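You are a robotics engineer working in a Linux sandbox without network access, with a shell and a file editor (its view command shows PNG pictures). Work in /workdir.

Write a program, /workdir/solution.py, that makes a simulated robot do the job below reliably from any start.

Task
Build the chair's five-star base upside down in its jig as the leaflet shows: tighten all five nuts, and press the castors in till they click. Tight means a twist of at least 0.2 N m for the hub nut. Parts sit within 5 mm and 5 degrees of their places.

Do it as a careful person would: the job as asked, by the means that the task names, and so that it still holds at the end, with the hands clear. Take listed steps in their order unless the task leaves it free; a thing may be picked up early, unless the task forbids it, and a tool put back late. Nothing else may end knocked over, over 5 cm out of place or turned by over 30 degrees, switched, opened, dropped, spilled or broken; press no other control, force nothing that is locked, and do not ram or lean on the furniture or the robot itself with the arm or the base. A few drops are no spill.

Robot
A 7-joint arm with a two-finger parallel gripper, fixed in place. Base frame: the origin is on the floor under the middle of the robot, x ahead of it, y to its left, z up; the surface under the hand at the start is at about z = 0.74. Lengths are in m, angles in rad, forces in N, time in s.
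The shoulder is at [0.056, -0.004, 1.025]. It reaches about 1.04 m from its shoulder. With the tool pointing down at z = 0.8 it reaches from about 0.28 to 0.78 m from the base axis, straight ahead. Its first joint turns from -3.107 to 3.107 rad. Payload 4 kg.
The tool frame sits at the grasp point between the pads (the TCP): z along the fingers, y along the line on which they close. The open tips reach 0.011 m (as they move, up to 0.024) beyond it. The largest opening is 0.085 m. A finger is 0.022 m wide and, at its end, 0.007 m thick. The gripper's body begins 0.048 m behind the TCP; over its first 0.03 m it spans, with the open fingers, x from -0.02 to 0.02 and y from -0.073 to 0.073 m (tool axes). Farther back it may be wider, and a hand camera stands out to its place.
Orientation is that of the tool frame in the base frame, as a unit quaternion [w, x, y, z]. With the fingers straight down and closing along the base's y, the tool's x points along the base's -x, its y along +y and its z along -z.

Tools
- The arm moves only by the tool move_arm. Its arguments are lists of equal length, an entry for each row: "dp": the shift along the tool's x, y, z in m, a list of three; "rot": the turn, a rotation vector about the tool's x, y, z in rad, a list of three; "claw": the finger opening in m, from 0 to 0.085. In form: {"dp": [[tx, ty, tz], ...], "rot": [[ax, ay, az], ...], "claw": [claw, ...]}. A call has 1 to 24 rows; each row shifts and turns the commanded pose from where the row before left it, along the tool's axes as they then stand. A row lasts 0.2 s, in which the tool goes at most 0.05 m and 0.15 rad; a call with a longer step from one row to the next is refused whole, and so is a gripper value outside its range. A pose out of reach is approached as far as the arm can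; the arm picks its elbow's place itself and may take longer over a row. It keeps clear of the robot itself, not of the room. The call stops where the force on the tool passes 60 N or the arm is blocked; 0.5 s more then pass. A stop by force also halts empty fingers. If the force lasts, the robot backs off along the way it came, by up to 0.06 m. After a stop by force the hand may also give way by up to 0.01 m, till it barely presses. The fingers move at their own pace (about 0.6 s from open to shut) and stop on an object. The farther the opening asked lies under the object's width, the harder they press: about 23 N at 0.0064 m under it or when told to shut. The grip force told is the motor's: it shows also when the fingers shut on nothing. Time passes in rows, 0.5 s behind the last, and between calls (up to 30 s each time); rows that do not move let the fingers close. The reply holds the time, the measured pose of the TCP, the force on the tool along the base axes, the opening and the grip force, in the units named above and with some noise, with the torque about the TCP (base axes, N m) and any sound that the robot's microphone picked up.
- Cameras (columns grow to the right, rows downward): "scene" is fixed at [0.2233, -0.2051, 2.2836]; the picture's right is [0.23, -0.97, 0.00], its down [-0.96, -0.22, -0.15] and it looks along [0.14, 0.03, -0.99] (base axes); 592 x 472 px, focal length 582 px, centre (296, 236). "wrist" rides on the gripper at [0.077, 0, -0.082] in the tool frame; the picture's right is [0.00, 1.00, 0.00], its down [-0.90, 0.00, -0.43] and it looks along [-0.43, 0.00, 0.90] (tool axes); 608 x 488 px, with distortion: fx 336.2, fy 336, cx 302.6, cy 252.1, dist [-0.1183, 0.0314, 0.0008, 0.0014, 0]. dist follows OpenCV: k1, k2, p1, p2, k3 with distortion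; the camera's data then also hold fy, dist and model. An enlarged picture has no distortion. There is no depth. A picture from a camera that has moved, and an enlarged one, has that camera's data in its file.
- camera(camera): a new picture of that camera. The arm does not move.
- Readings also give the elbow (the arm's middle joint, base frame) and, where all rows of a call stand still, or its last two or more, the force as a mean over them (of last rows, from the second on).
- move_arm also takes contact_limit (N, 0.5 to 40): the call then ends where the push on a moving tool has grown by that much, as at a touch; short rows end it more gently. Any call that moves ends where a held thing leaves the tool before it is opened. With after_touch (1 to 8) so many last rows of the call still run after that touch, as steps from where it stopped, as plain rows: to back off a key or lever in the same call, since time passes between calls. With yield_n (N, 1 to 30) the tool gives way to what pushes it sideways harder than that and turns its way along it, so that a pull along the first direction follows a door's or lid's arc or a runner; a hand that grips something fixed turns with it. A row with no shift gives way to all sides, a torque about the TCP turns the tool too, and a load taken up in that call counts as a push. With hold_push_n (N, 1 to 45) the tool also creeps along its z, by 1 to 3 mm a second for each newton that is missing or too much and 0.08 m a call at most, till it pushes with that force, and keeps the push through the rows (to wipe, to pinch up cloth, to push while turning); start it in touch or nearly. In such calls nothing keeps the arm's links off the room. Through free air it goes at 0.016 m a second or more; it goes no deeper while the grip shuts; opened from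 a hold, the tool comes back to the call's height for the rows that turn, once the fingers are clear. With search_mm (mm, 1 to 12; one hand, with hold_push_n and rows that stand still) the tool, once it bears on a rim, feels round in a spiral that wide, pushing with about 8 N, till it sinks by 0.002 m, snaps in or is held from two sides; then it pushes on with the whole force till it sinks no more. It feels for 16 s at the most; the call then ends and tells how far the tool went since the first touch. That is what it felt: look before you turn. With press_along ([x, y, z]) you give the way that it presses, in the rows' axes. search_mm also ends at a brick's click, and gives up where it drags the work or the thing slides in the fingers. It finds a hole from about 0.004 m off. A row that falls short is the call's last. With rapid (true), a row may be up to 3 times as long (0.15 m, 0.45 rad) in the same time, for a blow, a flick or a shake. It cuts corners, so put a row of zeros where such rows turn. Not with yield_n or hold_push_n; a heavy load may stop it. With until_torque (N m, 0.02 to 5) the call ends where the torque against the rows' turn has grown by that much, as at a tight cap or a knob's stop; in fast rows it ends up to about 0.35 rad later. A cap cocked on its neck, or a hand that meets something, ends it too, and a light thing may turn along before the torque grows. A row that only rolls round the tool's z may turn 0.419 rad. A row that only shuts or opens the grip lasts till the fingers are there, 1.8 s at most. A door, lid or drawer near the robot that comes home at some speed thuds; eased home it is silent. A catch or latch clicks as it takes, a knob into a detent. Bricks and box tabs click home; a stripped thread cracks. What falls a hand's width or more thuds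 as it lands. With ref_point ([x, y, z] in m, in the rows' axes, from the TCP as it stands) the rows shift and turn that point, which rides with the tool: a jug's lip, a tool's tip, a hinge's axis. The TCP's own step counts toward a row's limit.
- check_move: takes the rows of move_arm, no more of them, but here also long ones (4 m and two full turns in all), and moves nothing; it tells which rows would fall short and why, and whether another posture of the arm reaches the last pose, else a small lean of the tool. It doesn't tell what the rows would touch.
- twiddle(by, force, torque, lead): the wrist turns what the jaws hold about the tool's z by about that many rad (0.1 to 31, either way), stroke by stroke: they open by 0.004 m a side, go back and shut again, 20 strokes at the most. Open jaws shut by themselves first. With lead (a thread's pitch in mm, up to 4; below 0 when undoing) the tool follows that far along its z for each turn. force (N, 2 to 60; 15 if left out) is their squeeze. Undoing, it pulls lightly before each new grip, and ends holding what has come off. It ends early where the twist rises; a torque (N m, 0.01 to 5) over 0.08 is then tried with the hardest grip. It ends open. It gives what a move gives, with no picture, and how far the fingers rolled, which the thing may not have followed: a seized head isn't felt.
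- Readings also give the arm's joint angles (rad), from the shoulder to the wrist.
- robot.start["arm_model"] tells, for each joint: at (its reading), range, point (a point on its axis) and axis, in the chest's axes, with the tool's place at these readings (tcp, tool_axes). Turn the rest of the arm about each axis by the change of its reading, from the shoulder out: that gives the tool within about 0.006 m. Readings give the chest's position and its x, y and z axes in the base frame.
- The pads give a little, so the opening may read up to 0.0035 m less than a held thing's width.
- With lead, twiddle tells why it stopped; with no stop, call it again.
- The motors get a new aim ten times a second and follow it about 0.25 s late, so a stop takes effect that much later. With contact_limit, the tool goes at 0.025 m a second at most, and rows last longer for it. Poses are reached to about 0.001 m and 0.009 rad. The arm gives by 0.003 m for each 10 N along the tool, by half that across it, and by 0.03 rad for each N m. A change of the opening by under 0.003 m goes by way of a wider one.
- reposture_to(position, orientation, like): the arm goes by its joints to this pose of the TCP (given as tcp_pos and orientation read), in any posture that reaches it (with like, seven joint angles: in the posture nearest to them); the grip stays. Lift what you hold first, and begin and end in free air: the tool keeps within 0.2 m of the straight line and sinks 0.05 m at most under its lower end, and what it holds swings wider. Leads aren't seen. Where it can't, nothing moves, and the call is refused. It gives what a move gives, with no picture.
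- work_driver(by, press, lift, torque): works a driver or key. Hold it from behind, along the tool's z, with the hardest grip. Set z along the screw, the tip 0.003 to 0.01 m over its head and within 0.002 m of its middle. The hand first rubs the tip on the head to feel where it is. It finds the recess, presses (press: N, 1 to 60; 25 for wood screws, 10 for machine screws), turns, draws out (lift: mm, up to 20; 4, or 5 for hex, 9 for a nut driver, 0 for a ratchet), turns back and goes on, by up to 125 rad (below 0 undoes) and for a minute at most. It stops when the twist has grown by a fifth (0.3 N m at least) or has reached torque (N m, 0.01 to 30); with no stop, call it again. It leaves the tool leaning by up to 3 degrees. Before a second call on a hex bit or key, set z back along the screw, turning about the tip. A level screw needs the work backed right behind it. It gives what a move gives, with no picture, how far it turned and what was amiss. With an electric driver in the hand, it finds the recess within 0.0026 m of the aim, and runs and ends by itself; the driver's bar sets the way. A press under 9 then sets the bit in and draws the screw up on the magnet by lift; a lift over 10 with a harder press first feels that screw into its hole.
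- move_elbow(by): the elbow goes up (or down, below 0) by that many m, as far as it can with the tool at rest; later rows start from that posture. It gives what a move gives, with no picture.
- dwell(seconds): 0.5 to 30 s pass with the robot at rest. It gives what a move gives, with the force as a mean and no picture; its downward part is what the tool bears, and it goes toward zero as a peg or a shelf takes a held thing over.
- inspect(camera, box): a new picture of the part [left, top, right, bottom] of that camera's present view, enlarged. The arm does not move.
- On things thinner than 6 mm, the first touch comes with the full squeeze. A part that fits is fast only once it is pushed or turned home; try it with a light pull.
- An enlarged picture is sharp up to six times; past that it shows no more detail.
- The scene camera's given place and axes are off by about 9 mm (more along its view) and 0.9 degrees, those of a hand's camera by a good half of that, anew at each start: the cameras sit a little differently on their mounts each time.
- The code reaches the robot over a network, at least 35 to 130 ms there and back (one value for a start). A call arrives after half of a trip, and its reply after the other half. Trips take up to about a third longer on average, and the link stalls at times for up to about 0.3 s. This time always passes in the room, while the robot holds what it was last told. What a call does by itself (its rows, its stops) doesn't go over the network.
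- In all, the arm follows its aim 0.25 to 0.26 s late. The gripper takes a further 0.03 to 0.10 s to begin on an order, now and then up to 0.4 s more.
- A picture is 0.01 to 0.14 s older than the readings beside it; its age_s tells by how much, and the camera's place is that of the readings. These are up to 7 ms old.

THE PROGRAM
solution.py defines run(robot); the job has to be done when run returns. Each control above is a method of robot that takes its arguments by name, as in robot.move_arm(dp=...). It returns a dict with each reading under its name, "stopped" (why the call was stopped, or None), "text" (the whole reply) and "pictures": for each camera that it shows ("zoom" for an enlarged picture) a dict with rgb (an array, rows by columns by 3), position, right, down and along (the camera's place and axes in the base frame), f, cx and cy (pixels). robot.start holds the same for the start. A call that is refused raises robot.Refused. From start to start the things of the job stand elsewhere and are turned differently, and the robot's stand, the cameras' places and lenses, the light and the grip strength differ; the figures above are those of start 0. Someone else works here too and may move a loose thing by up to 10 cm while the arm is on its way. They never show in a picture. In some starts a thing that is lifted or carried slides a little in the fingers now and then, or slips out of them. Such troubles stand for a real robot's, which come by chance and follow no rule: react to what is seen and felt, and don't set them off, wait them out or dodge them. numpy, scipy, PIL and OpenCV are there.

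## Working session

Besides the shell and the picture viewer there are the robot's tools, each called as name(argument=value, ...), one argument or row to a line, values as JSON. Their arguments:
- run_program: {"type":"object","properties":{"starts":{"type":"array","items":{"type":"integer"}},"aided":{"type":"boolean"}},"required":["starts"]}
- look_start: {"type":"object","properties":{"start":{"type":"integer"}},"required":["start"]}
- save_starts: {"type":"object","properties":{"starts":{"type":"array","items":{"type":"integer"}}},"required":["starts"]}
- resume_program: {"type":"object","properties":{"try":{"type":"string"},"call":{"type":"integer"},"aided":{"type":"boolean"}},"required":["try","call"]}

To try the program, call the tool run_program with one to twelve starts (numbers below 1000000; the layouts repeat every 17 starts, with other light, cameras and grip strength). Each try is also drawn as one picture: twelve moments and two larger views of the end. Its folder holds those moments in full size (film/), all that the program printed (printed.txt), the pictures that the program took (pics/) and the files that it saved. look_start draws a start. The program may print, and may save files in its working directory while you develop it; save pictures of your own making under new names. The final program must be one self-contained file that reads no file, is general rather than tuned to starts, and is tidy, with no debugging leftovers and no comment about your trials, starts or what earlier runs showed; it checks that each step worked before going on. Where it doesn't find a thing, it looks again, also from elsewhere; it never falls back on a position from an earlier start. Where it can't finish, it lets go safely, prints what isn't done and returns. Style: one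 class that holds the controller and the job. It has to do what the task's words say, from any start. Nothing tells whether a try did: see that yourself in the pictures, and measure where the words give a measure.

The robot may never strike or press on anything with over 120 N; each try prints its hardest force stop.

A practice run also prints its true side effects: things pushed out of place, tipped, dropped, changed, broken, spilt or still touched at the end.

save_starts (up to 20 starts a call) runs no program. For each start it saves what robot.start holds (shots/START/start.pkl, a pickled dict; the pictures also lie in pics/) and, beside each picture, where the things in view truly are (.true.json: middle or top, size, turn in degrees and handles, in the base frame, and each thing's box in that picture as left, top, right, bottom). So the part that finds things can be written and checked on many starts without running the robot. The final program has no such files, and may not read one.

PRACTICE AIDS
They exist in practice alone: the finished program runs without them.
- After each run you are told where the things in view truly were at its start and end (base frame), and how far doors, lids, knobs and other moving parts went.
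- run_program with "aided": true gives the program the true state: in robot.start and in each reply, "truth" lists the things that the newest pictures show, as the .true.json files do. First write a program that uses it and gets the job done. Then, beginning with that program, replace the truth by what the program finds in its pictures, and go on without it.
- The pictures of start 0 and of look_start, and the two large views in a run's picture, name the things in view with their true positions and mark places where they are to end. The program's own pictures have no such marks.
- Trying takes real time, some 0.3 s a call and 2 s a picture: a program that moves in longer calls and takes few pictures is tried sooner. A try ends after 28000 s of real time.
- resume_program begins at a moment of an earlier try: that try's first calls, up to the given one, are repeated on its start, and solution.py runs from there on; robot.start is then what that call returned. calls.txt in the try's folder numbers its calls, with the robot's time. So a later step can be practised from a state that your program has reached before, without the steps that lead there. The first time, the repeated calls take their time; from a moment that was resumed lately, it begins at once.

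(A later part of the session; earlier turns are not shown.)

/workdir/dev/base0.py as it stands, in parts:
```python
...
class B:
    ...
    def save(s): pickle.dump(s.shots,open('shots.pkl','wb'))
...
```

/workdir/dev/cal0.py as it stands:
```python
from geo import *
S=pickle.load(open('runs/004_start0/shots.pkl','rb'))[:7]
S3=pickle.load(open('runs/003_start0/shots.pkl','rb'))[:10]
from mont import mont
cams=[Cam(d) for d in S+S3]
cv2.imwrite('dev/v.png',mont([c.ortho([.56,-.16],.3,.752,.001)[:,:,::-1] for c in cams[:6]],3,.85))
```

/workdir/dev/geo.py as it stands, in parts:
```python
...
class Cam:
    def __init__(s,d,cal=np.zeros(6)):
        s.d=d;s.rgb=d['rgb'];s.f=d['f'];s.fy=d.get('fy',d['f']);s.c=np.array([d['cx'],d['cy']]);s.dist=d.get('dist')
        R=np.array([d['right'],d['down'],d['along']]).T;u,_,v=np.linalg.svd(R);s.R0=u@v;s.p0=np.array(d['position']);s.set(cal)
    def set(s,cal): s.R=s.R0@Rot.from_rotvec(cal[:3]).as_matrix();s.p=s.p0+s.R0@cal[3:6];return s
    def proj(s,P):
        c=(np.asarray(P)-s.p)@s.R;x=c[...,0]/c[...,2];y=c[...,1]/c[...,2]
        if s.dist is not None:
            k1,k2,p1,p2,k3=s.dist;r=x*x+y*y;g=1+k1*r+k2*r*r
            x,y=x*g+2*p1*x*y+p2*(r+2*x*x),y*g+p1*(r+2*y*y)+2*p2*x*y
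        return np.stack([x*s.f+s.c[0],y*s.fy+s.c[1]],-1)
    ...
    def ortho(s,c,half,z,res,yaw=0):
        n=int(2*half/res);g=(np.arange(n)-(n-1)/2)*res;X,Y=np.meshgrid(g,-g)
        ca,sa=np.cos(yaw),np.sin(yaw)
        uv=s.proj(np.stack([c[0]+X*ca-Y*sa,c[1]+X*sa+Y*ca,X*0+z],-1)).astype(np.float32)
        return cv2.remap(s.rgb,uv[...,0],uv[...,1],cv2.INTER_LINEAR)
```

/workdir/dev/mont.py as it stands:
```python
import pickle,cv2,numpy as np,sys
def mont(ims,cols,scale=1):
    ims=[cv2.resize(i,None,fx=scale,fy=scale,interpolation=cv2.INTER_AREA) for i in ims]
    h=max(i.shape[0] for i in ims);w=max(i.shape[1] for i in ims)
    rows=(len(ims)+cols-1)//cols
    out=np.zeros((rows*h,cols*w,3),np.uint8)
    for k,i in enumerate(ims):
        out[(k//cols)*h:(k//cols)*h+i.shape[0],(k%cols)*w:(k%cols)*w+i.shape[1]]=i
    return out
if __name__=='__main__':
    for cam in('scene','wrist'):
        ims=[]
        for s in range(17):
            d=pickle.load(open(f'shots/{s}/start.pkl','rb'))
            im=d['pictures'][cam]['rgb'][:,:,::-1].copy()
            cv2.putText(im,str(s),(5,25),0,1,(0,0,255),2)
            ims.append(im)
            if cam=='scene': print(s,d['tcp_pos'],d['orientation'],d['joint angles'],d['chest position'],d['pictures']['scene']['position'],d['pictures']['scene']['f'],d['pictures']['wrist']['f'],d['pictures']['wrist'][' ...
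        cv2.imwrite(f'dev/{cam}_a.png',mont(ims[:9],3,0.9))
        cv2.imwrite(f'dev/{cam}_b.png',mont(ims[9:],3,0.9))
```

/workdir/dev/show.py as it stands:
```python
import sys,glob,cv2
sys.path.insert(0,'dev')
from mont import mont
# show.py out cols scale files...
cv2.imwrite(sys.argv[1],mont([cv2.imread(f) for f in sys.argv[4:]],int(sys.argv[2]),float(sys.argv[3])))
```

View /workdir/dev/v.png

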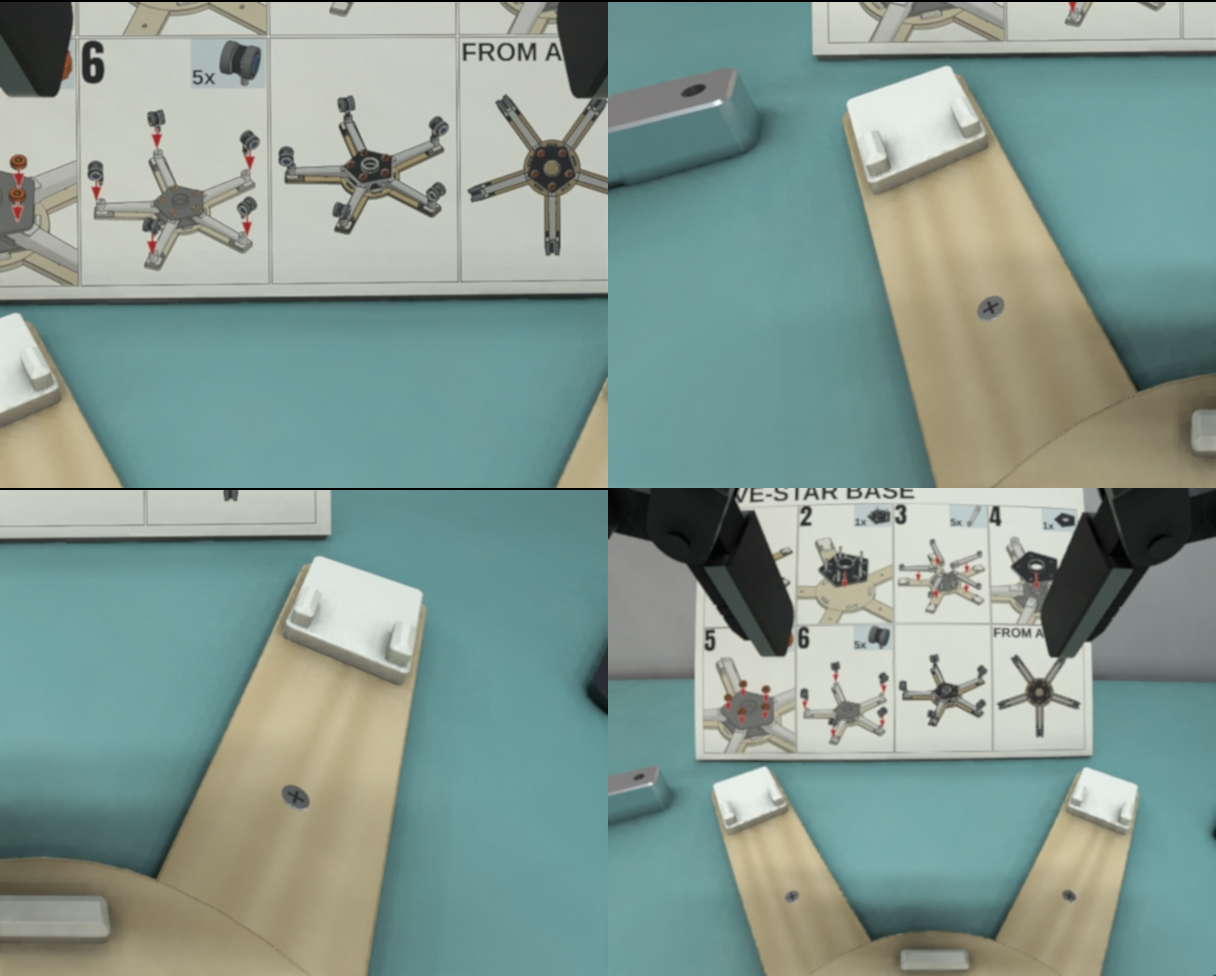

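```bash
cd /workdir; python3 dev/cal0.py
```

```text
(no output)
```

View /workdir/dev/v.png

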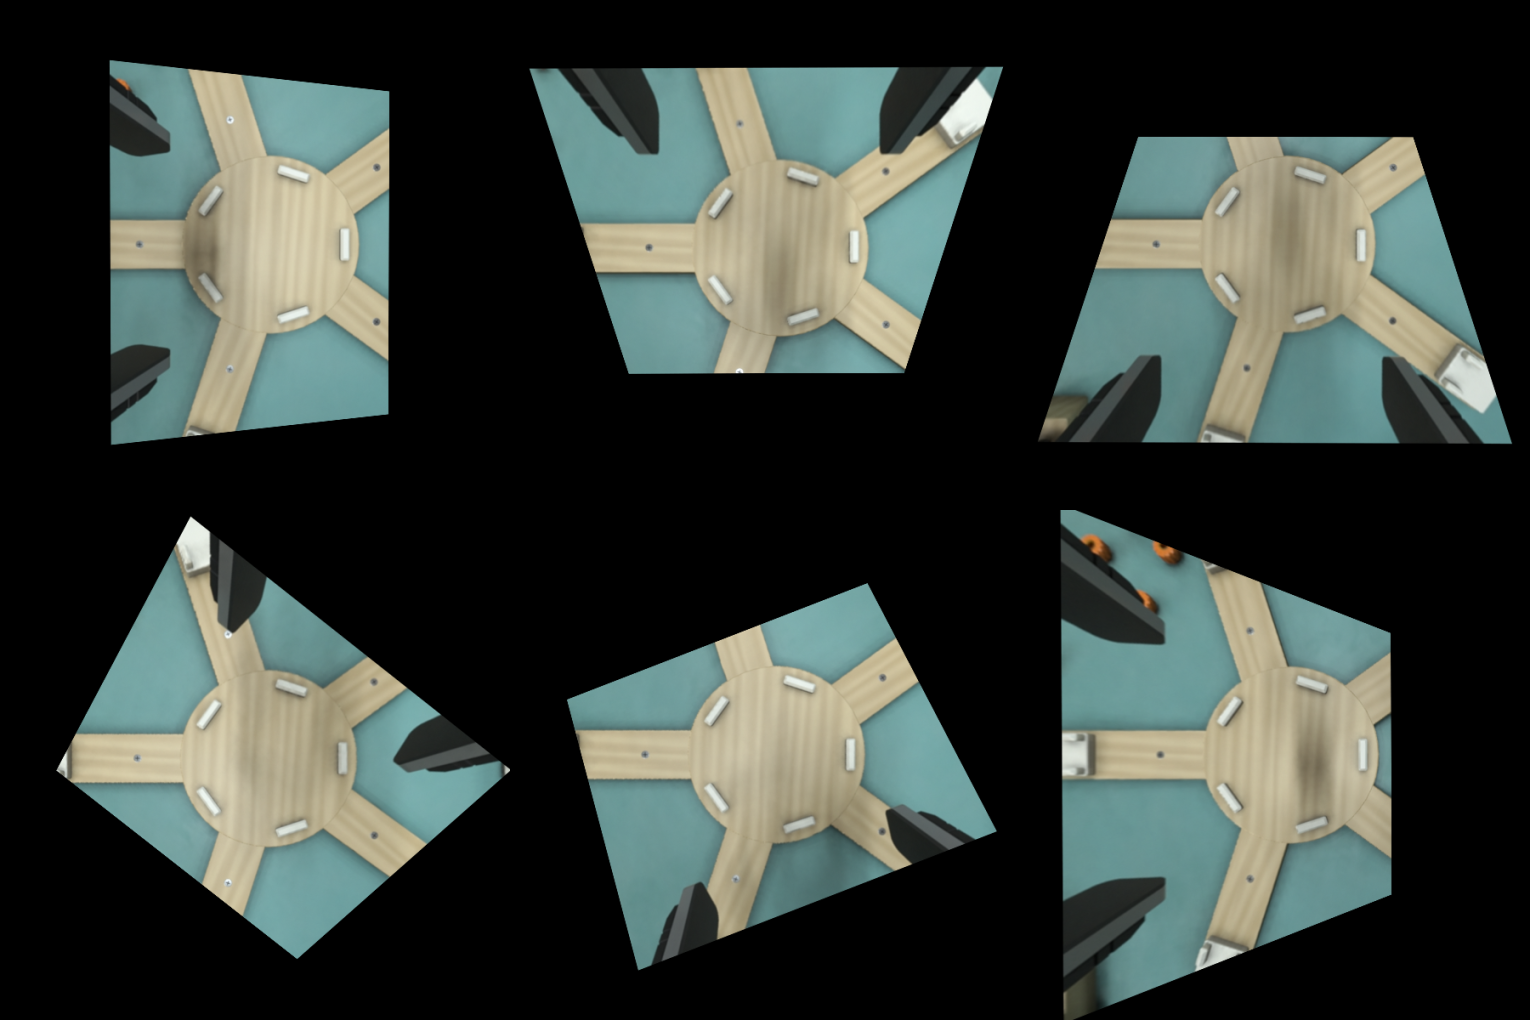

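```bash
cd /workdir; cat > dev/cal0.py <<'EOF'
from geo import *
S=pickle.load(open('runs/004_start0/shots.pkl','rb'))[:7]
S3=pickle.load(open('runs/003_start0/shots.pkl','rb'))[:10]
from mont import mont
cams=[Cam(d) for d in S+S3]
def screws(x): a=x[3]+np.arange(5)*2*np.pi/5; return np.c_[x[0]+x[4]*np.cos(a),x[1]+x[4]*np.sin(a),x[2]+0*a]
x0=np.array([.5785,-.147,.752,np.pi,.154])
obs=[];tiles=[]
for i,c in enumerate(cams):
    for k,P in enumerate(screws(x0)):
        o=c.ortho(P,.014,.752,.0002).astype(float)
        if o.sum(2).min()<60: continue
        w=(o[...,0]-o[...,2])/o.sum(2)
        m=np.median(w);d=np.clip((m-w)/m-.35,0,.3)
        lab,n=ndi.label(d>0)
        if n==0: continue
        j=1+np.argmax(ndi.sum(d,lab,range(1,n+1)));ar=(lab==j).sum()*.04
        cy,cx=ndi.center_of_mass(d*(lab==j))
        if not 30<ar<110: continue
        tiles.append(o.astype(np.uint8)[:,:,::-1])
        Q=P+np.array([cx-69.5,69.5-cy,0])*.0002;obs.append((i,k,c.proj(Q)))
cv2.imwrite('dev/v.png',mont(tiles,12,.8))
for free in(0,1,2):
    def res(x):
        r=[]
        for i,k,uv in obs:
            c=cams[i].set(x[5:11]);u=c.proj(screws(x)[k])
            if free>0:u=u+x[11]
            if free>1:u=c.c+(u-c.c)*(1+x[12])
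            r.append(u-uv)
        return np.r_[np.ravel(r),1e-6*x[11:]]
    s=least_squares(res,np.r_[x0,np.zeros(8)],loss='soft_l1',f_scale=.3,x_scale=.001)
    r=s.fun[:-2].reshape(-1,2);C=np.linalg.inv(s.jac.T@s.jac)*r.var()
    print(free,len(obs),np.round(s.x,5),'rms',r.std(),'\nsd',np.round(np.sqrt(np.diag(C))[:11+free],5))
    if free==0: np.save('dev/cal0.npy',s.x[5:11])
    if free<2:
      for i in range(len(cams)):
        rr=[r[n] for n,o in enumerate(obs) if o[0]==i];print(i,len(rr),np.round(np.mean(rr,0),2),np.round(np.std(rr,0),2),end=' | ')
      print()
EOF
python3 dev/cal0.py
```

```text
/workdir/dev/cal0.py:14: RuntimeWarning: divide by zero encountered in divide
  m=np.median(w);d=np.clip((m-w)/m-.35,0,.3)
/workdir/dev/cal0.py:14: RuntimeWarning: invalid value encountered in divide
  m=np.median(w);d=np.clip((m-w)/m-.35,0,.3)
Traceback (most recent call last):
  File "/workdir/dev/cal0.py", line 32, in <module>
    s=least_squares(res,np.r_[x0,np.zeros(8)],loss='soft_l1',f_scale=.3,x_scale=.001)
ValueError: Residuals are not finite in the initial point.
```

```bash
cd /workdir; sed -i 's/m=np.median(w);d=/m=np.median(w)\n        if m<.03: continue\n        d=/' dev/cal0.py; python3 dev/cal0.py
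```

```text
0 70 [ 5.75550e-01 -1.49670e-01  7.52500e-01  3.14385e+00  1.50080e-01
 -5.21000e-03  1.24000e-03 -3.11000e-03  1.47000e-03 -1.40000e-04
  6.17000e-03  0.00000e+00  0.00000e+00] rms 1.2558941974984503 
sd [0.00024 0.00024 0.00076 0.00624 0.00095 0.00308 0.00381 0.00601 0.00124
 0.00107 0.00208]
0 5 [ 0.05 -0.27] [0.34 0.18] | 1 4 [0.1  0.02] [0.22 0.2 ] | 2 4 [ 0.07 -0.13] [0.06 0.19] | 3 3 [-0.02  0.25] [0.04 0.16] | 4 3 [0.2  0.12] [0.11 0.17] | 5 3 [-0.59  0.19] [0.14 0.13] | 6 3 [ 0.23 -0.22] [0.22 0.26] | 7 5 [0.   0.01] [0.06 0.13] | 8 5 [-0.29  0.32] [0.15 0.1 ] | 9 5 [-2.66 -0.76] [5.67 1.68] | 10 4 [ 0.35 -0.04] [0.1  0.23] | 11 5 [ 0.06 -0.05] [0.25 0.05] | 12 4 [0.06 0.02] [0.24 0.18] | 13 4 [ 0.36 -0.  ] [0.14 0.08] | 14 5 [-0.24  0.16] [0.18 0.08] | 15 5 [-0.36 -0.07] [0.18 0.34] | 16 3 [-0.11 -0.19] [0.21 0.2 ] | 
1 70 [ 5.7555e-01 -1.4971e-01  7.5251e-01  3.1422e+00  1.4984e-01 -4.3400e-03
  1.9000e-04 -1.4900e-03  1.4100e-03 -2.5000e-04  6.7000e-03 -4.3487e-01
  0.0000e+00] rms 1.2571110087567556 
sd [2.40000e-04 2.60000e-04 7.80000e-04 7.81000e-03 1.19000e-03 3.94000e-03
 4.98000e-03 7.58000e-03 1.25000e-03 1.12000e-03 2.59000e-03 1.27371e+00]
0 5 [ 0.07 -0.25] [0.32 0.17] | 1 4 [0.08 0.04] [0.18 0.17] | 2 4 [ 0.08 -0.15] [0.06 0.19] | 3 3 [-0.    0.27] [0.07 0.11] | 4 3 [0.25 0.1 ] [0.12 0.12] | 5 3 [-0.64  0.18] [0.12 0.1 ] | 6 3 [ 0.29 -0.21] [0.2  0.24] | 7 5 [-0.05 -0.03] [0.07 0.1 ] | 8 5 [-0.31  0.32] [0.13 0.09] | 9 5 [-2.68 -0.76] [5.67 1.7 ] | 10 4 [ 0.33 -0.04] [0.09 0.25] | 11 5 [ 0.03 -0.05] [0.22 0.04] | 12 4 [0.05 0.02] [0.22 0.16] | 13 4 [ 0.35 -0.01] [0.15 0.07] | 14 5 [-0.24  0.15] [0.17 0.09] | 15 5 [-0.38 -0.08] [0.19 0.32] | 16 3 [-0.1  -0.19] [0.17 0.21] | 
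2 70 [ 5.7555e-01 -1.4971e-01  7.5252e-01  3.1422e+00  1.4986e-01 -4.2800e-03
  1.9000e-04 -1.4900e-03  1.4100e-03 -2.3000e-04  6.7400e-03 -4.3665e-01
 -3.0000e-04] rms 1.2574758122620684 
sd [2.6000e-04 2.7000e-04 8.3000e-04 7.8100e-03 1.4900e-03 4.9000e-03
 4.9800e-03 7.5800e-03 1.2500e-03 1.5300e-03 3.0400e-03 1.2754e+00
 1.2470e-02]
```

```bash
cd /workdir; sed -i "s/s.c=np.array(\[d\['cx'\],d\['cy'\]\])/s.c=np.array([d['cx'],d['cy']])-.5/" dev/geo.py; sed -i 's/if free==0: np.save/if free==0: np.save/; s/        if not 30<ar<110: continue/        if not 30<ar<110 or np.hypot(cx-69.5,cy-69.5)>55 or (i==9 and k in (2,3)): continue/' dev/cal0.py; python3 dev/cal0.py | head -4
cat >> dev/geo.py <<'EOF'
def circle(c,r,n=36,a0=0,a1=2*np.pi):
    a=a0+(np.arange(n)+.5)/n*(a1-a0);e=np.c_[np.cos(a),np.sin(a),0*a]
    return np.asarray(c)+r*e,np.c_[-e[:,1],e[:,0],0*a]
def line(a,b,n=10):
    a=np.asarray(a,float);b=np.asarray(b,float);t=(np.arange(n)+.5)[:,None]/n
    return a+t*(b-a),np.tile((b-a)/np.linalg.norm(b-a),(n,1))
def Rz(a): return Rot.from_rotvec([0,0,a]).as_matrix()
def xf(e,R,t=0): return e[0]@R.T+t,e[1]@R.T
def cat(es): return np.vstack([e[0] for e in es]),np.vstack([e[1] for e in es])
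def five(e): return cat([xf(e,Rz(k*2*np.pi/5)) for k in range(5)])
def facing(e,cam):
    N=np.c_[e[1][:,1],-e[1][:,0],0*e[1][:,0]];v=cam.p-e[0];return (N*v).sum(1)/np.linalg.norm(v,axis=1)
def measure(cam,P,T,w):
    u=cam.proj(P);t=cam.proj(P+T*1e-4)-u;t/=np.linalg.norm(t,axis=1)[:,None];n=np.c_[-t[:,1],t[:,0]]
    s=np.arange(-w-2,w+2.01,.5);g=(u[:,None]+n[:,None]*s[None,:,None]).astype(np.float32)
    if not hasattr(cam,'sm'): cam.sm=cv2.GaussianBlur(cam.rgb.astype(np.float32),(0,0),.8)
    pr=cv2.remap(cam.sm,g[...,0],g[...,1],cv2.INTER_CUBIC)
    d=np.linalg.norm(ndi.gaussian_filter1d(pr,1.2,axis=1,order=1),axis=2)
    sc=d*np.exp(-.5*(s/w)**2);sc[:,:3]=0;sc[:,-3:]=0
    pk=(d>=np.roll(d,1,1))&(d>=np.roll(d,-1,1));k=np.argmax(sc*pk,1).clip(1,len(s)-2);i=np.arange(len(u))
    a,b,c=d[i,k-1],d[i,k],d[i,k+1];off=s[k]+.5*np.clip(.5*(a-c)/np.minimum(a-2*b+c,-1e-6),-1,1)
    h,wd=cam.rgb.shape[:2];ok=(b>1.0)&(u[:,0]>w+3)&(u[:,1]>w+3)&(u[:,0]<wd-w-4)&(u[:,1]<h-w-4)
    return u+n*off[:,None],n,ok
def fitdims(model,x0,cams,ws=(10,6,4,3,2,2),fixed=(),draw=None,cols=3,sc=.85):
    keys=[k for k in x0 if k not in fixed];x=dict(x0)
    for w in ws:
        obs=[]
        for c in cams:
            P,T,vis=model(x,c);u,n,ok=measure(c,P,T,w);obs.append((c,u,n,ok&vis))
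        def res(v):
            y=dict(x);y.update(zip(keys,v))
            return np.concatenate([((c.proj(model(y,c)[0])-u)*n).sum(1)[ok] for c,u,n,ok in obs]+[(v-[x0[k] for k in keys])*100])
        s=least_squares(res,[x[k] for k in keys],loss='cauchy',f_scale=w/4,x_scale=.001);x.update(zip(keys,s.x))
    print({k:round(float(v),5) for k,v in x.items()},'med',np.median(abs(s.fun)))
    if draw:
        from mont import mont
        ims=[]
        for c in cams:
            im=np.ascontiguousarray(c.rgb[:,:,::-1]);P,T,vis=model(x,c)
            for u in c.proj(P[vis]): cv2.circle(im,tuple((u*16).round().astype(int)),14,(0,0,255),-1,cv2.LINE_AA,4)
            ims.append(im)
        cv2.imwrite(draw,mont(ims,cols,sc))
    return x
def stack(items):
    e=cat([i[0] for i in items]);return e[0],e[1],np.concatenate([np.broadcast_to(i[1],len(i[0][0])) for i in items])
def pent(ap,rc,z):
    h=(ap-rc)*np.tan(np.pi/5);c=(ap-rc)/np.cos(np.pi/5)
    return five(cat([xf(line([ap,-h,z],[ap,h,z],14),Rz(np.pi/5)),circle([c,0,z],rc,4,-np.pi/5,np.pi/5)]))
def cylsides(c,r,z0,z1,cam,n=6):
    v=cam.p[:2]-c[:2];D=np.linalg.norm(v);a=np.arctan2(v[1],v[0]);b=np.arccos(min(1,r/D));out=[]
    for s in(1,-1):
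        q=c[:2]+r*np.array([np.cos(a+s*b),np.sin(a+s*b)]);out.append(line([*q,z0],[*q,z1],n))
    return cat(out)
EOF
cat > dev/dims1.py <<'EOF'
from geo import *
S=pickle.load(open('runs/004_start0/shots.pkl','rb'));cal=np.load('dev/cal0.npy')
C=lambda t:[Cam(d,cal) for d in S if d['tag']==t]
def plate(x,c):
    W=lambda e:xf(e,Rz(x['yaw']),[x['x'],x['y'],0])
    top=W(pent(x['ap'],x['rc'],x['zt']));bot=W(pent(x['ap'],x['rc'],x['z0']))
    ho=W(five(circle([x['rs'],0,x['zt']],x['rh'],10)));ci=W(circle([0,0,x['zc']],x['ri']));co=W(circle([0,0,x['zc']],x['ro']));cb=W(circle([0,0,x['z0']],x['ri']))
    return stack([(top,facing(top,c)<0),(bot,facing(bot,c)>.1),(ho,facing(ho,c)>0),(ci,True),(co,True),(cb,facing(cb,c)<-.1)])
from mont import mont
cv2.imwrite('dev/v.png',mont([C('plate')[0].ortho([.473,-.608],.1,.744,.0004)[:,:,::-1],C('hub')[0].ortho([.717,-.482],.1,.744,.0004)[:,:,::-1],C('leg')[0].ortho([.397,.238],.125,.764,.0005)[:,:,::-1]],3))
EOF
python3 dev/dims1.py
```

```text
0 67 [ 5.75550e-01 -1.49720e-01  7.52520e-01  3.14182e+00  1.49770e-01
 -4.25000e-03  2.20000e-04 -1.02000e-03  1.33000e-03 -2.80000e-04
  6.81000e-03  0.00000e+00  0.00000e+00] rms 0.26979270962732044 
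sd [5.00e-05 5.00e-05 1.70e-04 1.31e-03 2.10e-04 6.70e-04 8.40e-04 1.27e-03
```

View /workdir/dev/v.png

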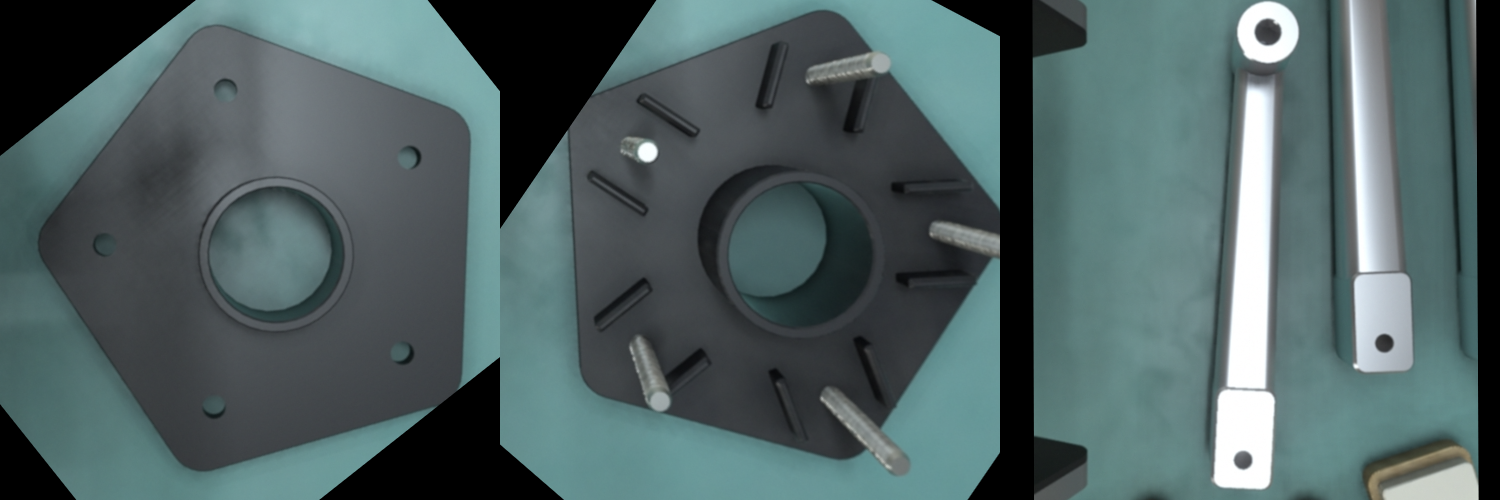

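```bash
cd /workdir; cat > dev/dims1.py <<'EOF'
from geo import *
S=pickle.load(open('runs/004_start0/shots.pkl','rb'));cal=np.load('dev/cal0.npy')
C=lambda t:[Cam(d,cal) for d in S if d['tag']==t]
def plate(x,c):
    W=lambda e:xf(e,Rz(x['yaw']),[x['x'],x['y'],0])
    top=W(pent(x['ap'],x['rc'],x['zt']));bot=W(pent(x['ap'],x['rc'],x['z0']))
    ho=W(five(circle([x['rs'],0,x['zt']],x['rh'],10)));ci=W(circle([0,0,x['zc']],x['ri']));co=W(circle([0,0,x['zc']],x['ro']));cb=W(circle([0,0,x['z0']],x['ri']))
    return stack([(top,facing(top,c)<0),(bot,facing(bot,c)>.1),(ho,facing(ho,c)>0),(ci,True),(co,True),(cb,facing(cb,c)<-.1)])
fitdims(plate,dict(x=.4812,y=-.6078,yaw=np.radians(178),ap=.077,rc=.012,zt=.744,z0=.74,rs=.066,rh=.0047,zc=.762,ri=.025,ro=.0285),C('plate'),ws=(5,4,3,2,2),draw='dev/v1.png',cols=2,sc=.8)
def hub(x,c):
    R=Rz(x['yaw']);t=np.array([x['x'],x['y'],0]);W=lambda e:xf(e,R,t)
    top=W(pent(x['ap'],x['rc'],x['zt']));bot=W(pent(x['ap'],x['rc'],x['z0']))
    st=W(five(circle([x['rs'],0,x['zs']],x['rtop'],10)));ci=W(circle([0,0,x['zc']],x['ri']));co=W(circle([0,0,x['zc']],x['ro']));cb=W(circle([0,0,x['z0']],x['ri']))
    sd=cat([cylsides(R@Rz(k*2*np.pi/5)@[x['rs'],0,0]+t,x['rstud'],.75,.79,c) for k in range(5)])
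    return stack([(top,facing(top,c)<0),(bot,facing(bot,c)>.1),(st,True),(sd,True),(ci,True),(co,True),(cb,facing(cb,c)<-.1)])
fitdims(hub,dict(x=.7235,y=-.4815,yaw=np.radians(3),ap=.077,rc=.012,zt=.745,z0=.74,rs=.066,rtop=.003,rstud=.004,zs=.799,zc=.772,ri=.025,ro=.029),C('hub'),ws=(8,5,4,3,2,2),draw='dev/v2.png',sc=.8)
def rrect(x0,x1,h,z,n=8):
    return cat([line([x0+.004,-h,z],[x1-.004,-h,z],n),line([x1,-h+.004,z],[x1,h-.004,z],n),line([x1-.004,h,z],[x0+.004,h,z],n),line([x0,h-.004,z],[x0,-h+.004,z],n)])
def leg(x,c):
    R=Rz(x['yaw']);t=np.array([x['x'],x['y'],0]);W=lambda e:xf(e,R,t)
    return stack([(W(circle([0,0,x['zr']],x['rh'],16)),True),(W(rrect(x['x0'],x['x1'],x['h'],x['zr'])),True),(W(circle([x['L'],0,x['zb']],x['rb'],24)),True),(W(circle([x['L'],0,x['zb']],x['rsock'],16)),True)])
fitdims(leg,dict(x=.3935,y=.1355,yaw=np.radians(87),zr=.766,rh=.0045,x0=-.014,x1=.035,h=.0145,L=.205,zb=.778,rb=.0145,rsock=.006),C('leg'),ws=(8,5,4,3,2,2),draw='dev/v3.png',sc=.8)
EOF
python3 dev/dims1.py; python3 dev/show.py dev/v.png 1 1 dev/v2.png dev/v3.png
```

```text
{'x': 0.48146, 'y': -0.60792, 'yaw': 3.10595, 'ap': 0.07753, 'rc': 0.01412, 'zt': 0.74614, 'z0': 0.7414, 'rs': 0.06594, 'rh': 0.00431, 'zc': 0.76205, 'ri': 0.0248, 'ro': 0.0284} med 0.5256789893377938
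{'x': 0.72373, 'y': -0.47666, 'yaw': 0.04808, 'ap': 0.07738, 'rc': 0.01395, 'zt': 0.74821, 'z0': 0.7416, 'rs': 0.06585, 'rtop': 0.003, 'rstud': 0.002, 'zs': 0.79995, 'zc': 0.77979, 'ri': 0.0247, 'ro': 0.0286} med 0.5828765063414748
{'x': 0.39263, 'y': 0.13661, 'yaw': 1.51668, 'zr': 0.77296, 'rh': 0.00438, 'x0': -0.01349, 'x1': 0.03353, 'h': 0.01367, 'L': 0.204, 'zb': 0.77853, 'rb': 0.0146, 'rsock': 0.00604} med 0.2635009376925564
```

View /workdir/dev/v.png

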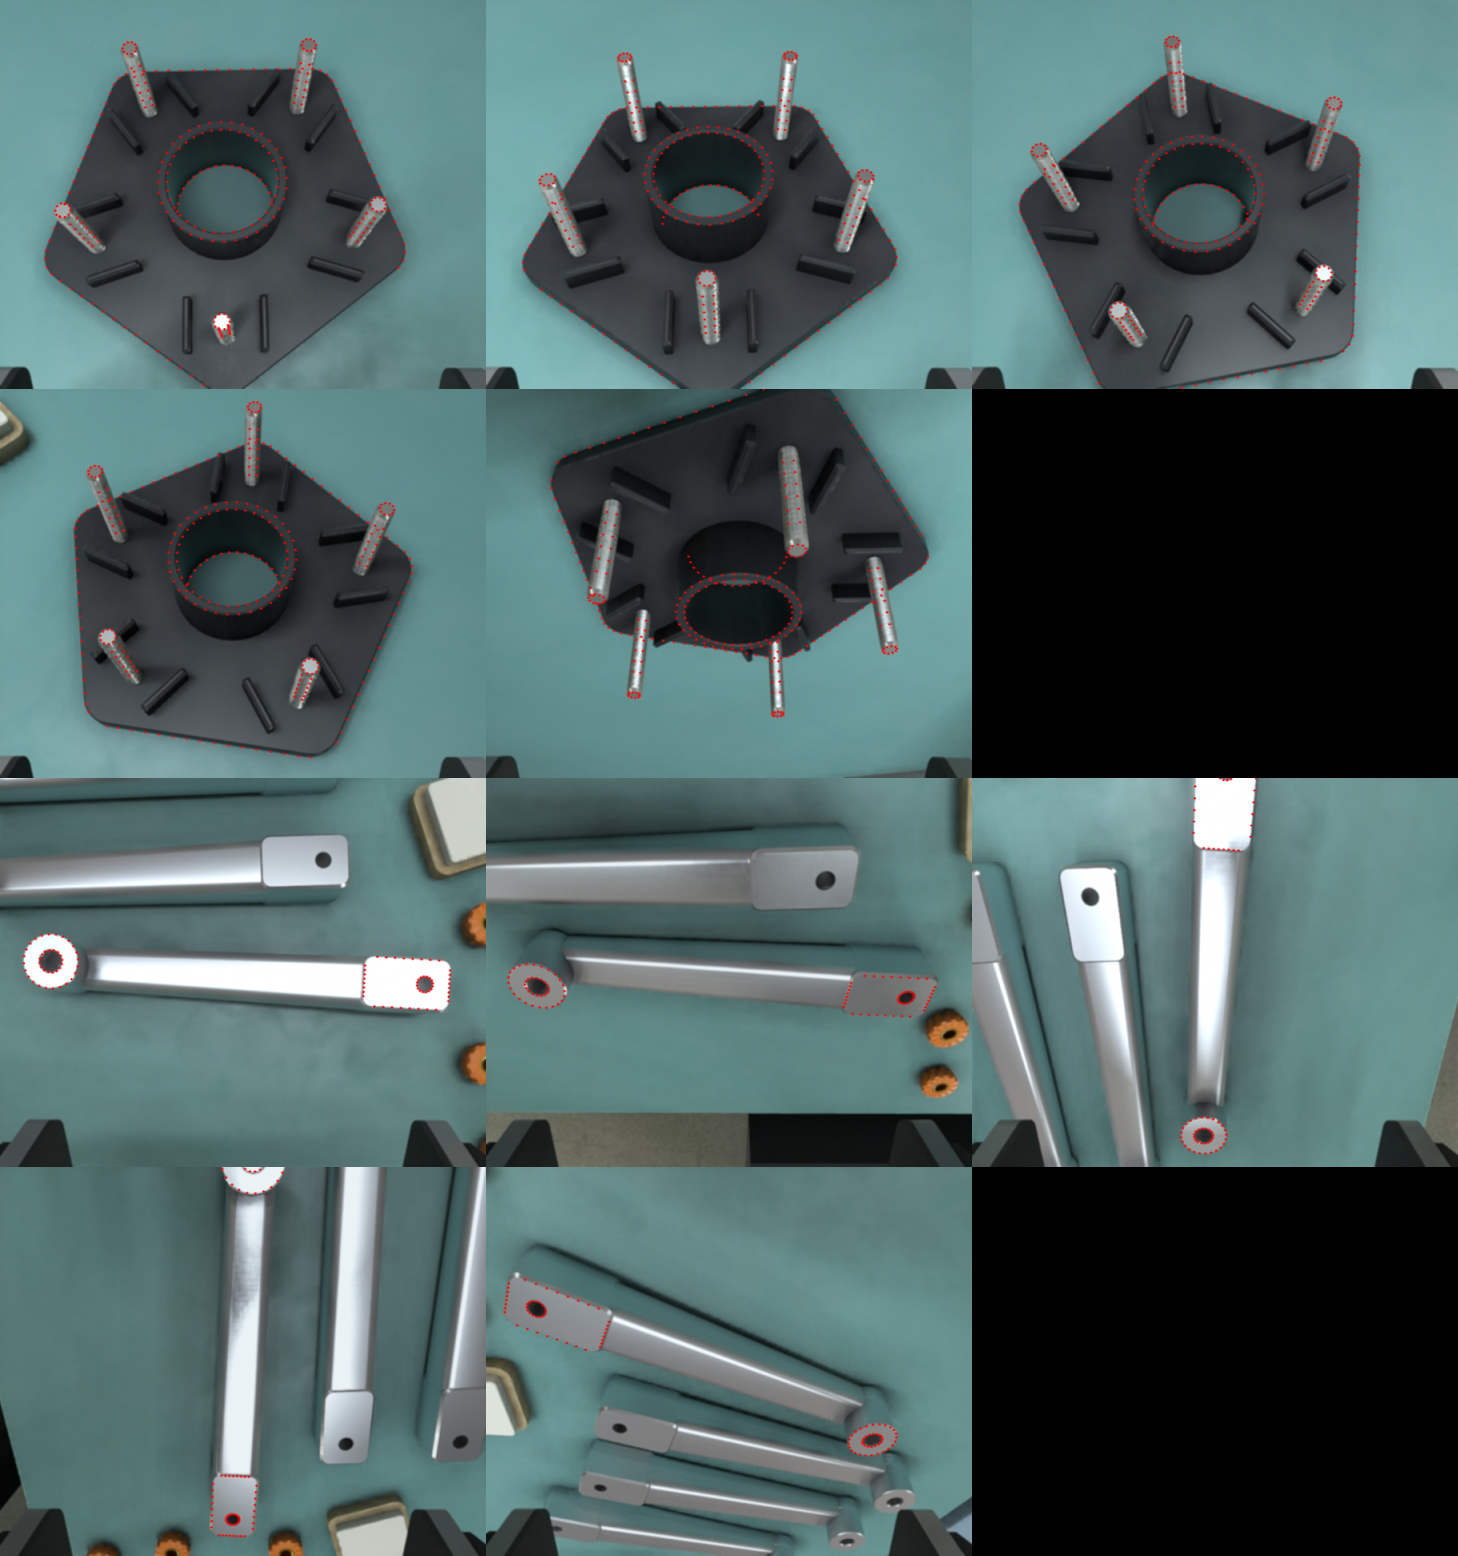

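```bash
cd /workdir; cat > dev/dims2.py <<'EOF'
from geo import *
S=pickle.load(open('runs/004_start0/shots.pkl','rb'));cal=np.load('dev/cal0.npy')
S3=pickle.load(open('runs/003_start0/shots.pkl','rb'))
C=lambda t:[Cam(d,cal) for d in S if d['tag']==t]
def rrect(x0,x1,y0,y1,z,n=8,m=.003):
    return cat([line([x0+m,y0,z],[x1-m,y0,z],n),line([x1,y0+m,z],[x1,y1-m,z],n),line([x1-m,y1,z],[x0+m,y1,z],n),line([x0,y1-m,z],[x0,y0+m,z],n)])
def jig(x,c):
    W=lambda e:xf(five(e),Rz(x['yaw']),[x['x'],x['y'],0])
    def outl(z): return W(cat([line([.105,-x['h'],z],[.28,-x['h'],z],16),line([.28,x['h'],z],[.105,x['h'],z],16),line([x['L'],-.02,z],[x['L'],.02,z],6),circle([0,0,z],x['rd'],8,.34,.92)]))
    top=outl(x['zt']);bot=outl(.74)
    st=W(xf(rrect(x['s0'],x['s1'],-x['sh'],x['sh'],x['zs'],5,.002),Rz(np.pi/5)))
    pad=W(rrect(x['p0'],x['p1'],-x['ph'],x['ph'],x['zp']))
    return stack([(top,facing(top,c)<0),(st,facing(st,c)<-.05),(pad,facing(pad,c)<-.05)])
cams=C('jig')+C('pad')+[Cam(d,cal) for d in S3[:10]+S3[11:13]]
x=fitdims(jig,dict(x=.5755,y=-.1497,yaw=np.pi,h=.028,L=.295,rd=.1,zt=.752,s0=.079,s1=.088,sh=.018,zs=.758,p0=.225,p1=.287,ph=.024,zp=.76),cams,ws=(6,4,3,2,2))
fitdims(jig,x,[cams[i] for i in (0,7,8,9,-1,-2)],ws=(),draw='dev/v1.png',sc=.8) if 0 else None
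from mont import mont
ims=[]
for c in [cams[i] for i in (0,7,8,9,-1,-2)]:
    im=np.ascontiguousarray(c.rgb[:,:,::-1]);P,T,vis=jig(x,c)
    for u in c.proj(P): cv2.circle(im,tuple((u.clip(-999,999)*16).round().astype(int)),14,(0,0,255),-1,cv2.LINE_AA,4)
    ims.append(im)
def castor(x,c):
    R=Rz(x['yaw'])@Rot.from_rotvec([x['rx'],x['ry'],0]).as_matrix();t=np.array([x['x'],x['y'],x['z']]);items=[]
    X=Rot.from_rotvec([np.pi/2,0,0]).as_matrix()
    loc=R.T@(c.p-t);sg=np.sign(loc[1]);out=abs(loc[1])>.04
    for s in(1,-1):
        for yy,side in((s*x['wo'],s),(s*x['wi'],-s)):
            e=xf(circle([0,0,0],x['r'],40),X,[0,yy,0]);rad=e[0]*[1,0,1]/x['r'];v=loc-e[0];v/=np.linalg.norm(v,axis=1)[:,None]
            fr=(rad*v).sum(1);items.append((xf(e,R,t),fr>.15))
        e=xf(circle([0,0,0],x['rcap'],24),X,[0,s*x['wc'],0]);items.append((xf(e,R,t),out and sg==s))
        v=loc*[1,0,1];D=np.linalg.norm(v);a=np.arctan2(v[2],v[0]);b=np.arccos(x['r']/D)
        for k in(1,-1):
            q=x['r']*np.array([np.cos(a+k*b),0,np.sin(a+k*b)]);items.append((xf(line(q+[0,s*.012,0],q+[0,s*.022,0],5),R,t),(not out) or sg==s))
    return stack(items)
fitdims(castor,dict(x=.3335,y=-.367,z=.811,yaw=-.087,rx=0,ry=0,wo=.0245,wi=.01,r=.025,rcap=.012,wc=.026),C('castor'),ws=(12,8,6,4,3,2,2),draw='dev/v2.png',sc=.8)
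def nut(x,c):
    return stack([(circle([x['x'],x['y'],x['z']],x['rb'],30),True)])
fitdims(nut,dict(x=.401,y=.026,z=.754,rb=.0058),C('nut'),ws=(8,4,3))
cv2.imwrite('dev/v1.png',mont(ims,3,.8))
EOF
python3 dev/dims2.py; python3 dev/show.py dev/v.png 1 1 dev/v1.png dev/v2.png
```

```text
{'x': 0.57553, 'y': -0.1496, 'yaw': 3.14214, 'h': 0.02764, 'L': 0.29406, 'rd': 0.10125, 'zt': 0.75275, 's0': 0.0793, 's1': 0.08762, 'sh': 0.01712, 'zs': 0.7585, 'p0': 0.225, 'p1': 0.28657, 'ph': 0.02388, 'zp': 0.76087} med 0.30263354545445914
{'x': 0.33356, 'y': -0.36666, 'z': 0.81031, 'yaw': -0.09303, 'rx': 0.00279, 'ry': 0.0, 'wo': 0.02351, 'wi': 0.0099, 'r': 0.02485, 'rcap': 0.0121, 'wc': 0.025} med 0.6339670520039419
{'x': 0.40158, 'y': 0.02615, 'z': 0.75436, 'rb': 0.00546} med 0.9656004446563815
```

View /workdir/dev/v.png

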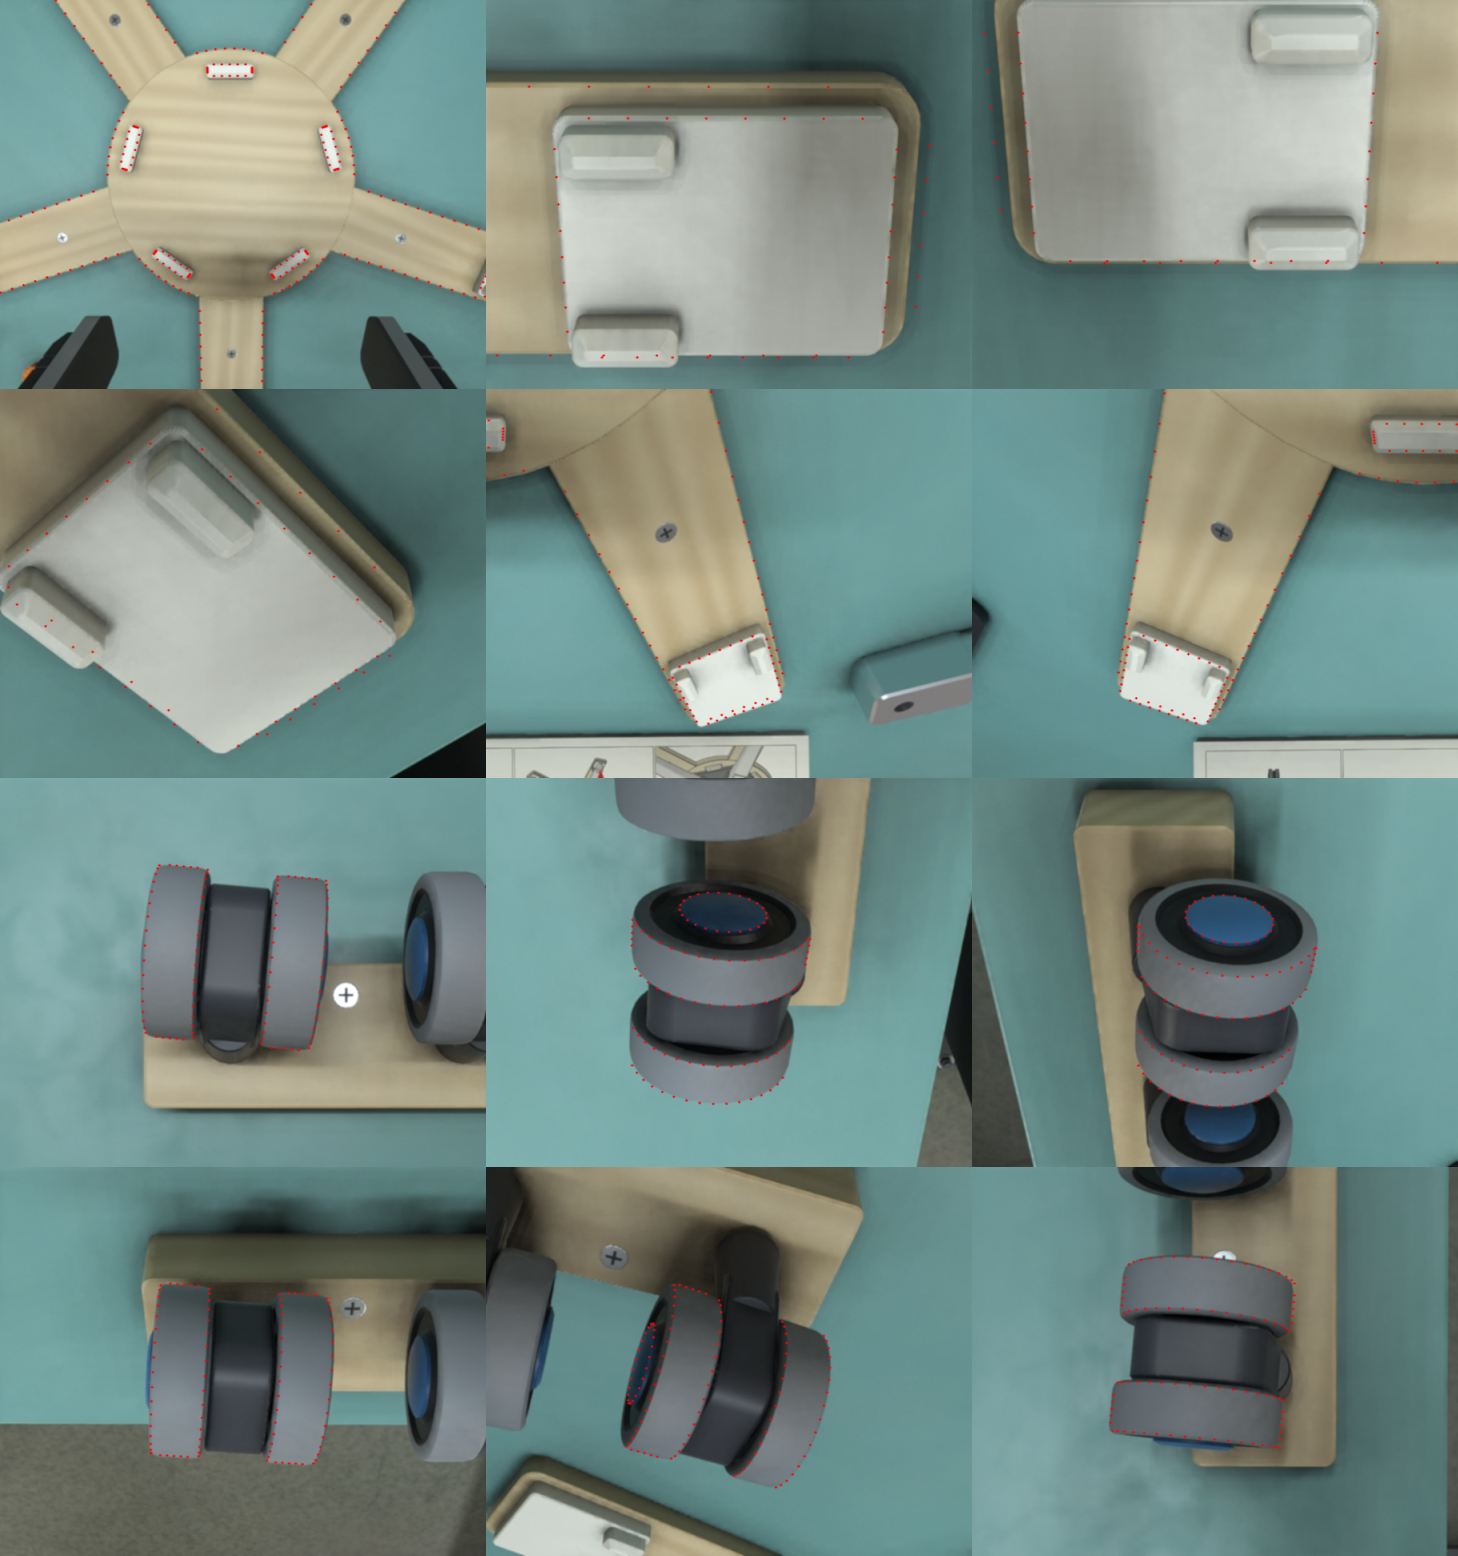

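```bash
cd /workdir; cat > dev/kin.py <<'EOF'
import numpy as np
from scipy.spatial.transform import Rotation
def turn(v): return Rotation.from_rotvec(v).as_matrix()
def rot_z(a):
    c,s=np.cos(a),np.sin(a);return np.array([[c,-s,0],[s,c,0],[0,0,1.]])
def rot_y(a):
    c,s=np.cos(a),np.sin(a);return np.array([[c,0,s],[0,1.,0],[-s,0,c]])
def hand(heading,lean=0.): return rot_z(heading)@rot_y(-lean)@np.diag([1.,-1,-1])
def wrap(a): return (a+np.pi)%(2*np.pi)-np.pi
class Arm:
    def __init__(s,start):
        m=start['arm_model'];chest=np.array(start['chest position'])
        s.at=np.array(m['at']);s.low,s.high=np.array(m['range']).T
        s.points=np.array(m['point'])+chest;s.axes=np.array(m['axis']);s.axes/=np.linalg.norm(s.axes,axis=1)[:,None]
        s.tcp=np.array(m['tcp'])+chest;s.R0=Rotation.from_matrix(np.array(m['tool_axes']).T).as_matrix()
        s.K=np.array([np.cross(np.eye(3),a) for a in s.axes]);s.K2=s.K@s.K
    def fk(s,q):
        d=(q-s.at)[:,None,None];r=np.eye(3)+np.sin(d)*s.K+(1-np.cos(d))*s.K2
        R=np.eye(3);t=np.zeros(3);A=np.zeros((7,3));P=np.zeros((7,3))
        for i in range(7):
            A[i]=R@s.axes[i];P[i]=R@s.points[i]+t;R=R@r[i];t=P[i]-R@s.points[i]
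        return R@s.tcp+t,R@s.R0,A,P
if __name__=='__main__':
    import pickle
    np.set_printoptions(precision=4,suppress=True)
    for k in(0,4,15):
        a=Arm(pickle.load(open(f'shots/{k}/start.pkl','rb')))
        p,R,A,P=a.fk(np.zeros(7));print(p,R,A,P,a.low,a.high,sep='\n') if k==0 else print(p,P[1],P[5])
    for q4 in(.035,.2,.3,.4,.5,2.3,2.4,2.45,2.53):
        p,R,A,P=a.fk(np.array([0,.5,0,q4,0,1,0]));print(q4,np.linalg.norm(P[5]-[.06,0,1.0247]),np.linalg.norm(p-P[5]))
EOF
python3 dev/kin.py
```

```text
[0.0599 0.0014 2.0693]
[[-1.      0.      0.    ]
 [-0.     -1.     -0.0001]
 [ 0.     -0.0001  1.    ]]
[[ 0.      0.      1.    ]
 [ 0.      1.      0.    ]
 [-0.0001 -0.     -1.    ]
 [-0.      1.      0.    ]
 [ 0.     -0.     -1.    ]
 [-0.0001  1.      0.0001]
 [-0.      0.0001 -1.    ]]
[[ 0.06    0.0001  0.8963]
 [ 0.0601 -0.0053  1.0247]
 [ 0.06   -0.0116  1.2351]
 [ 0.06   -0.0052  1.4454]
 [ 0.0599  0.0011  1.6539]
 [ 0.06    0.0012  1.7598]
 [ 0.0599  0.0014  1.9272]]
[-3.0543 -2.1991 -3.0543  0.0349 -3.0543 -2.042  -3.0543]
[3.0543 2.1991 3.0543 2.5307 3.0543 2.042  3.0543]
[0.0601 0.0013 2.0695] [ 0.06   -0.0055  1.0249] [0.0601 0.0011 1.76  ]
[0.0601 0.0014 2.0697] [ 0.06   -0.0053  1.0251] [0.06   0.0012 1.7602]
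0.035 0.7353769377043957 0.30950012587653397
0.2 0.7318762980490613 0.309500125876534
0.3 0.7273807540432613 0.309500125876534
0.4 0.721107174729711 0.3095001258765338
0.5 0.7130722966613996 0.3095001258765339
2.3 0.31568629876890963 0.309500125876534
2.4 0.28431708429884345 0.3095001258765342
2.45 0.2686005491219043 0.309500125876534
2.53 0.24353969558956684 0.30950012587653397
```

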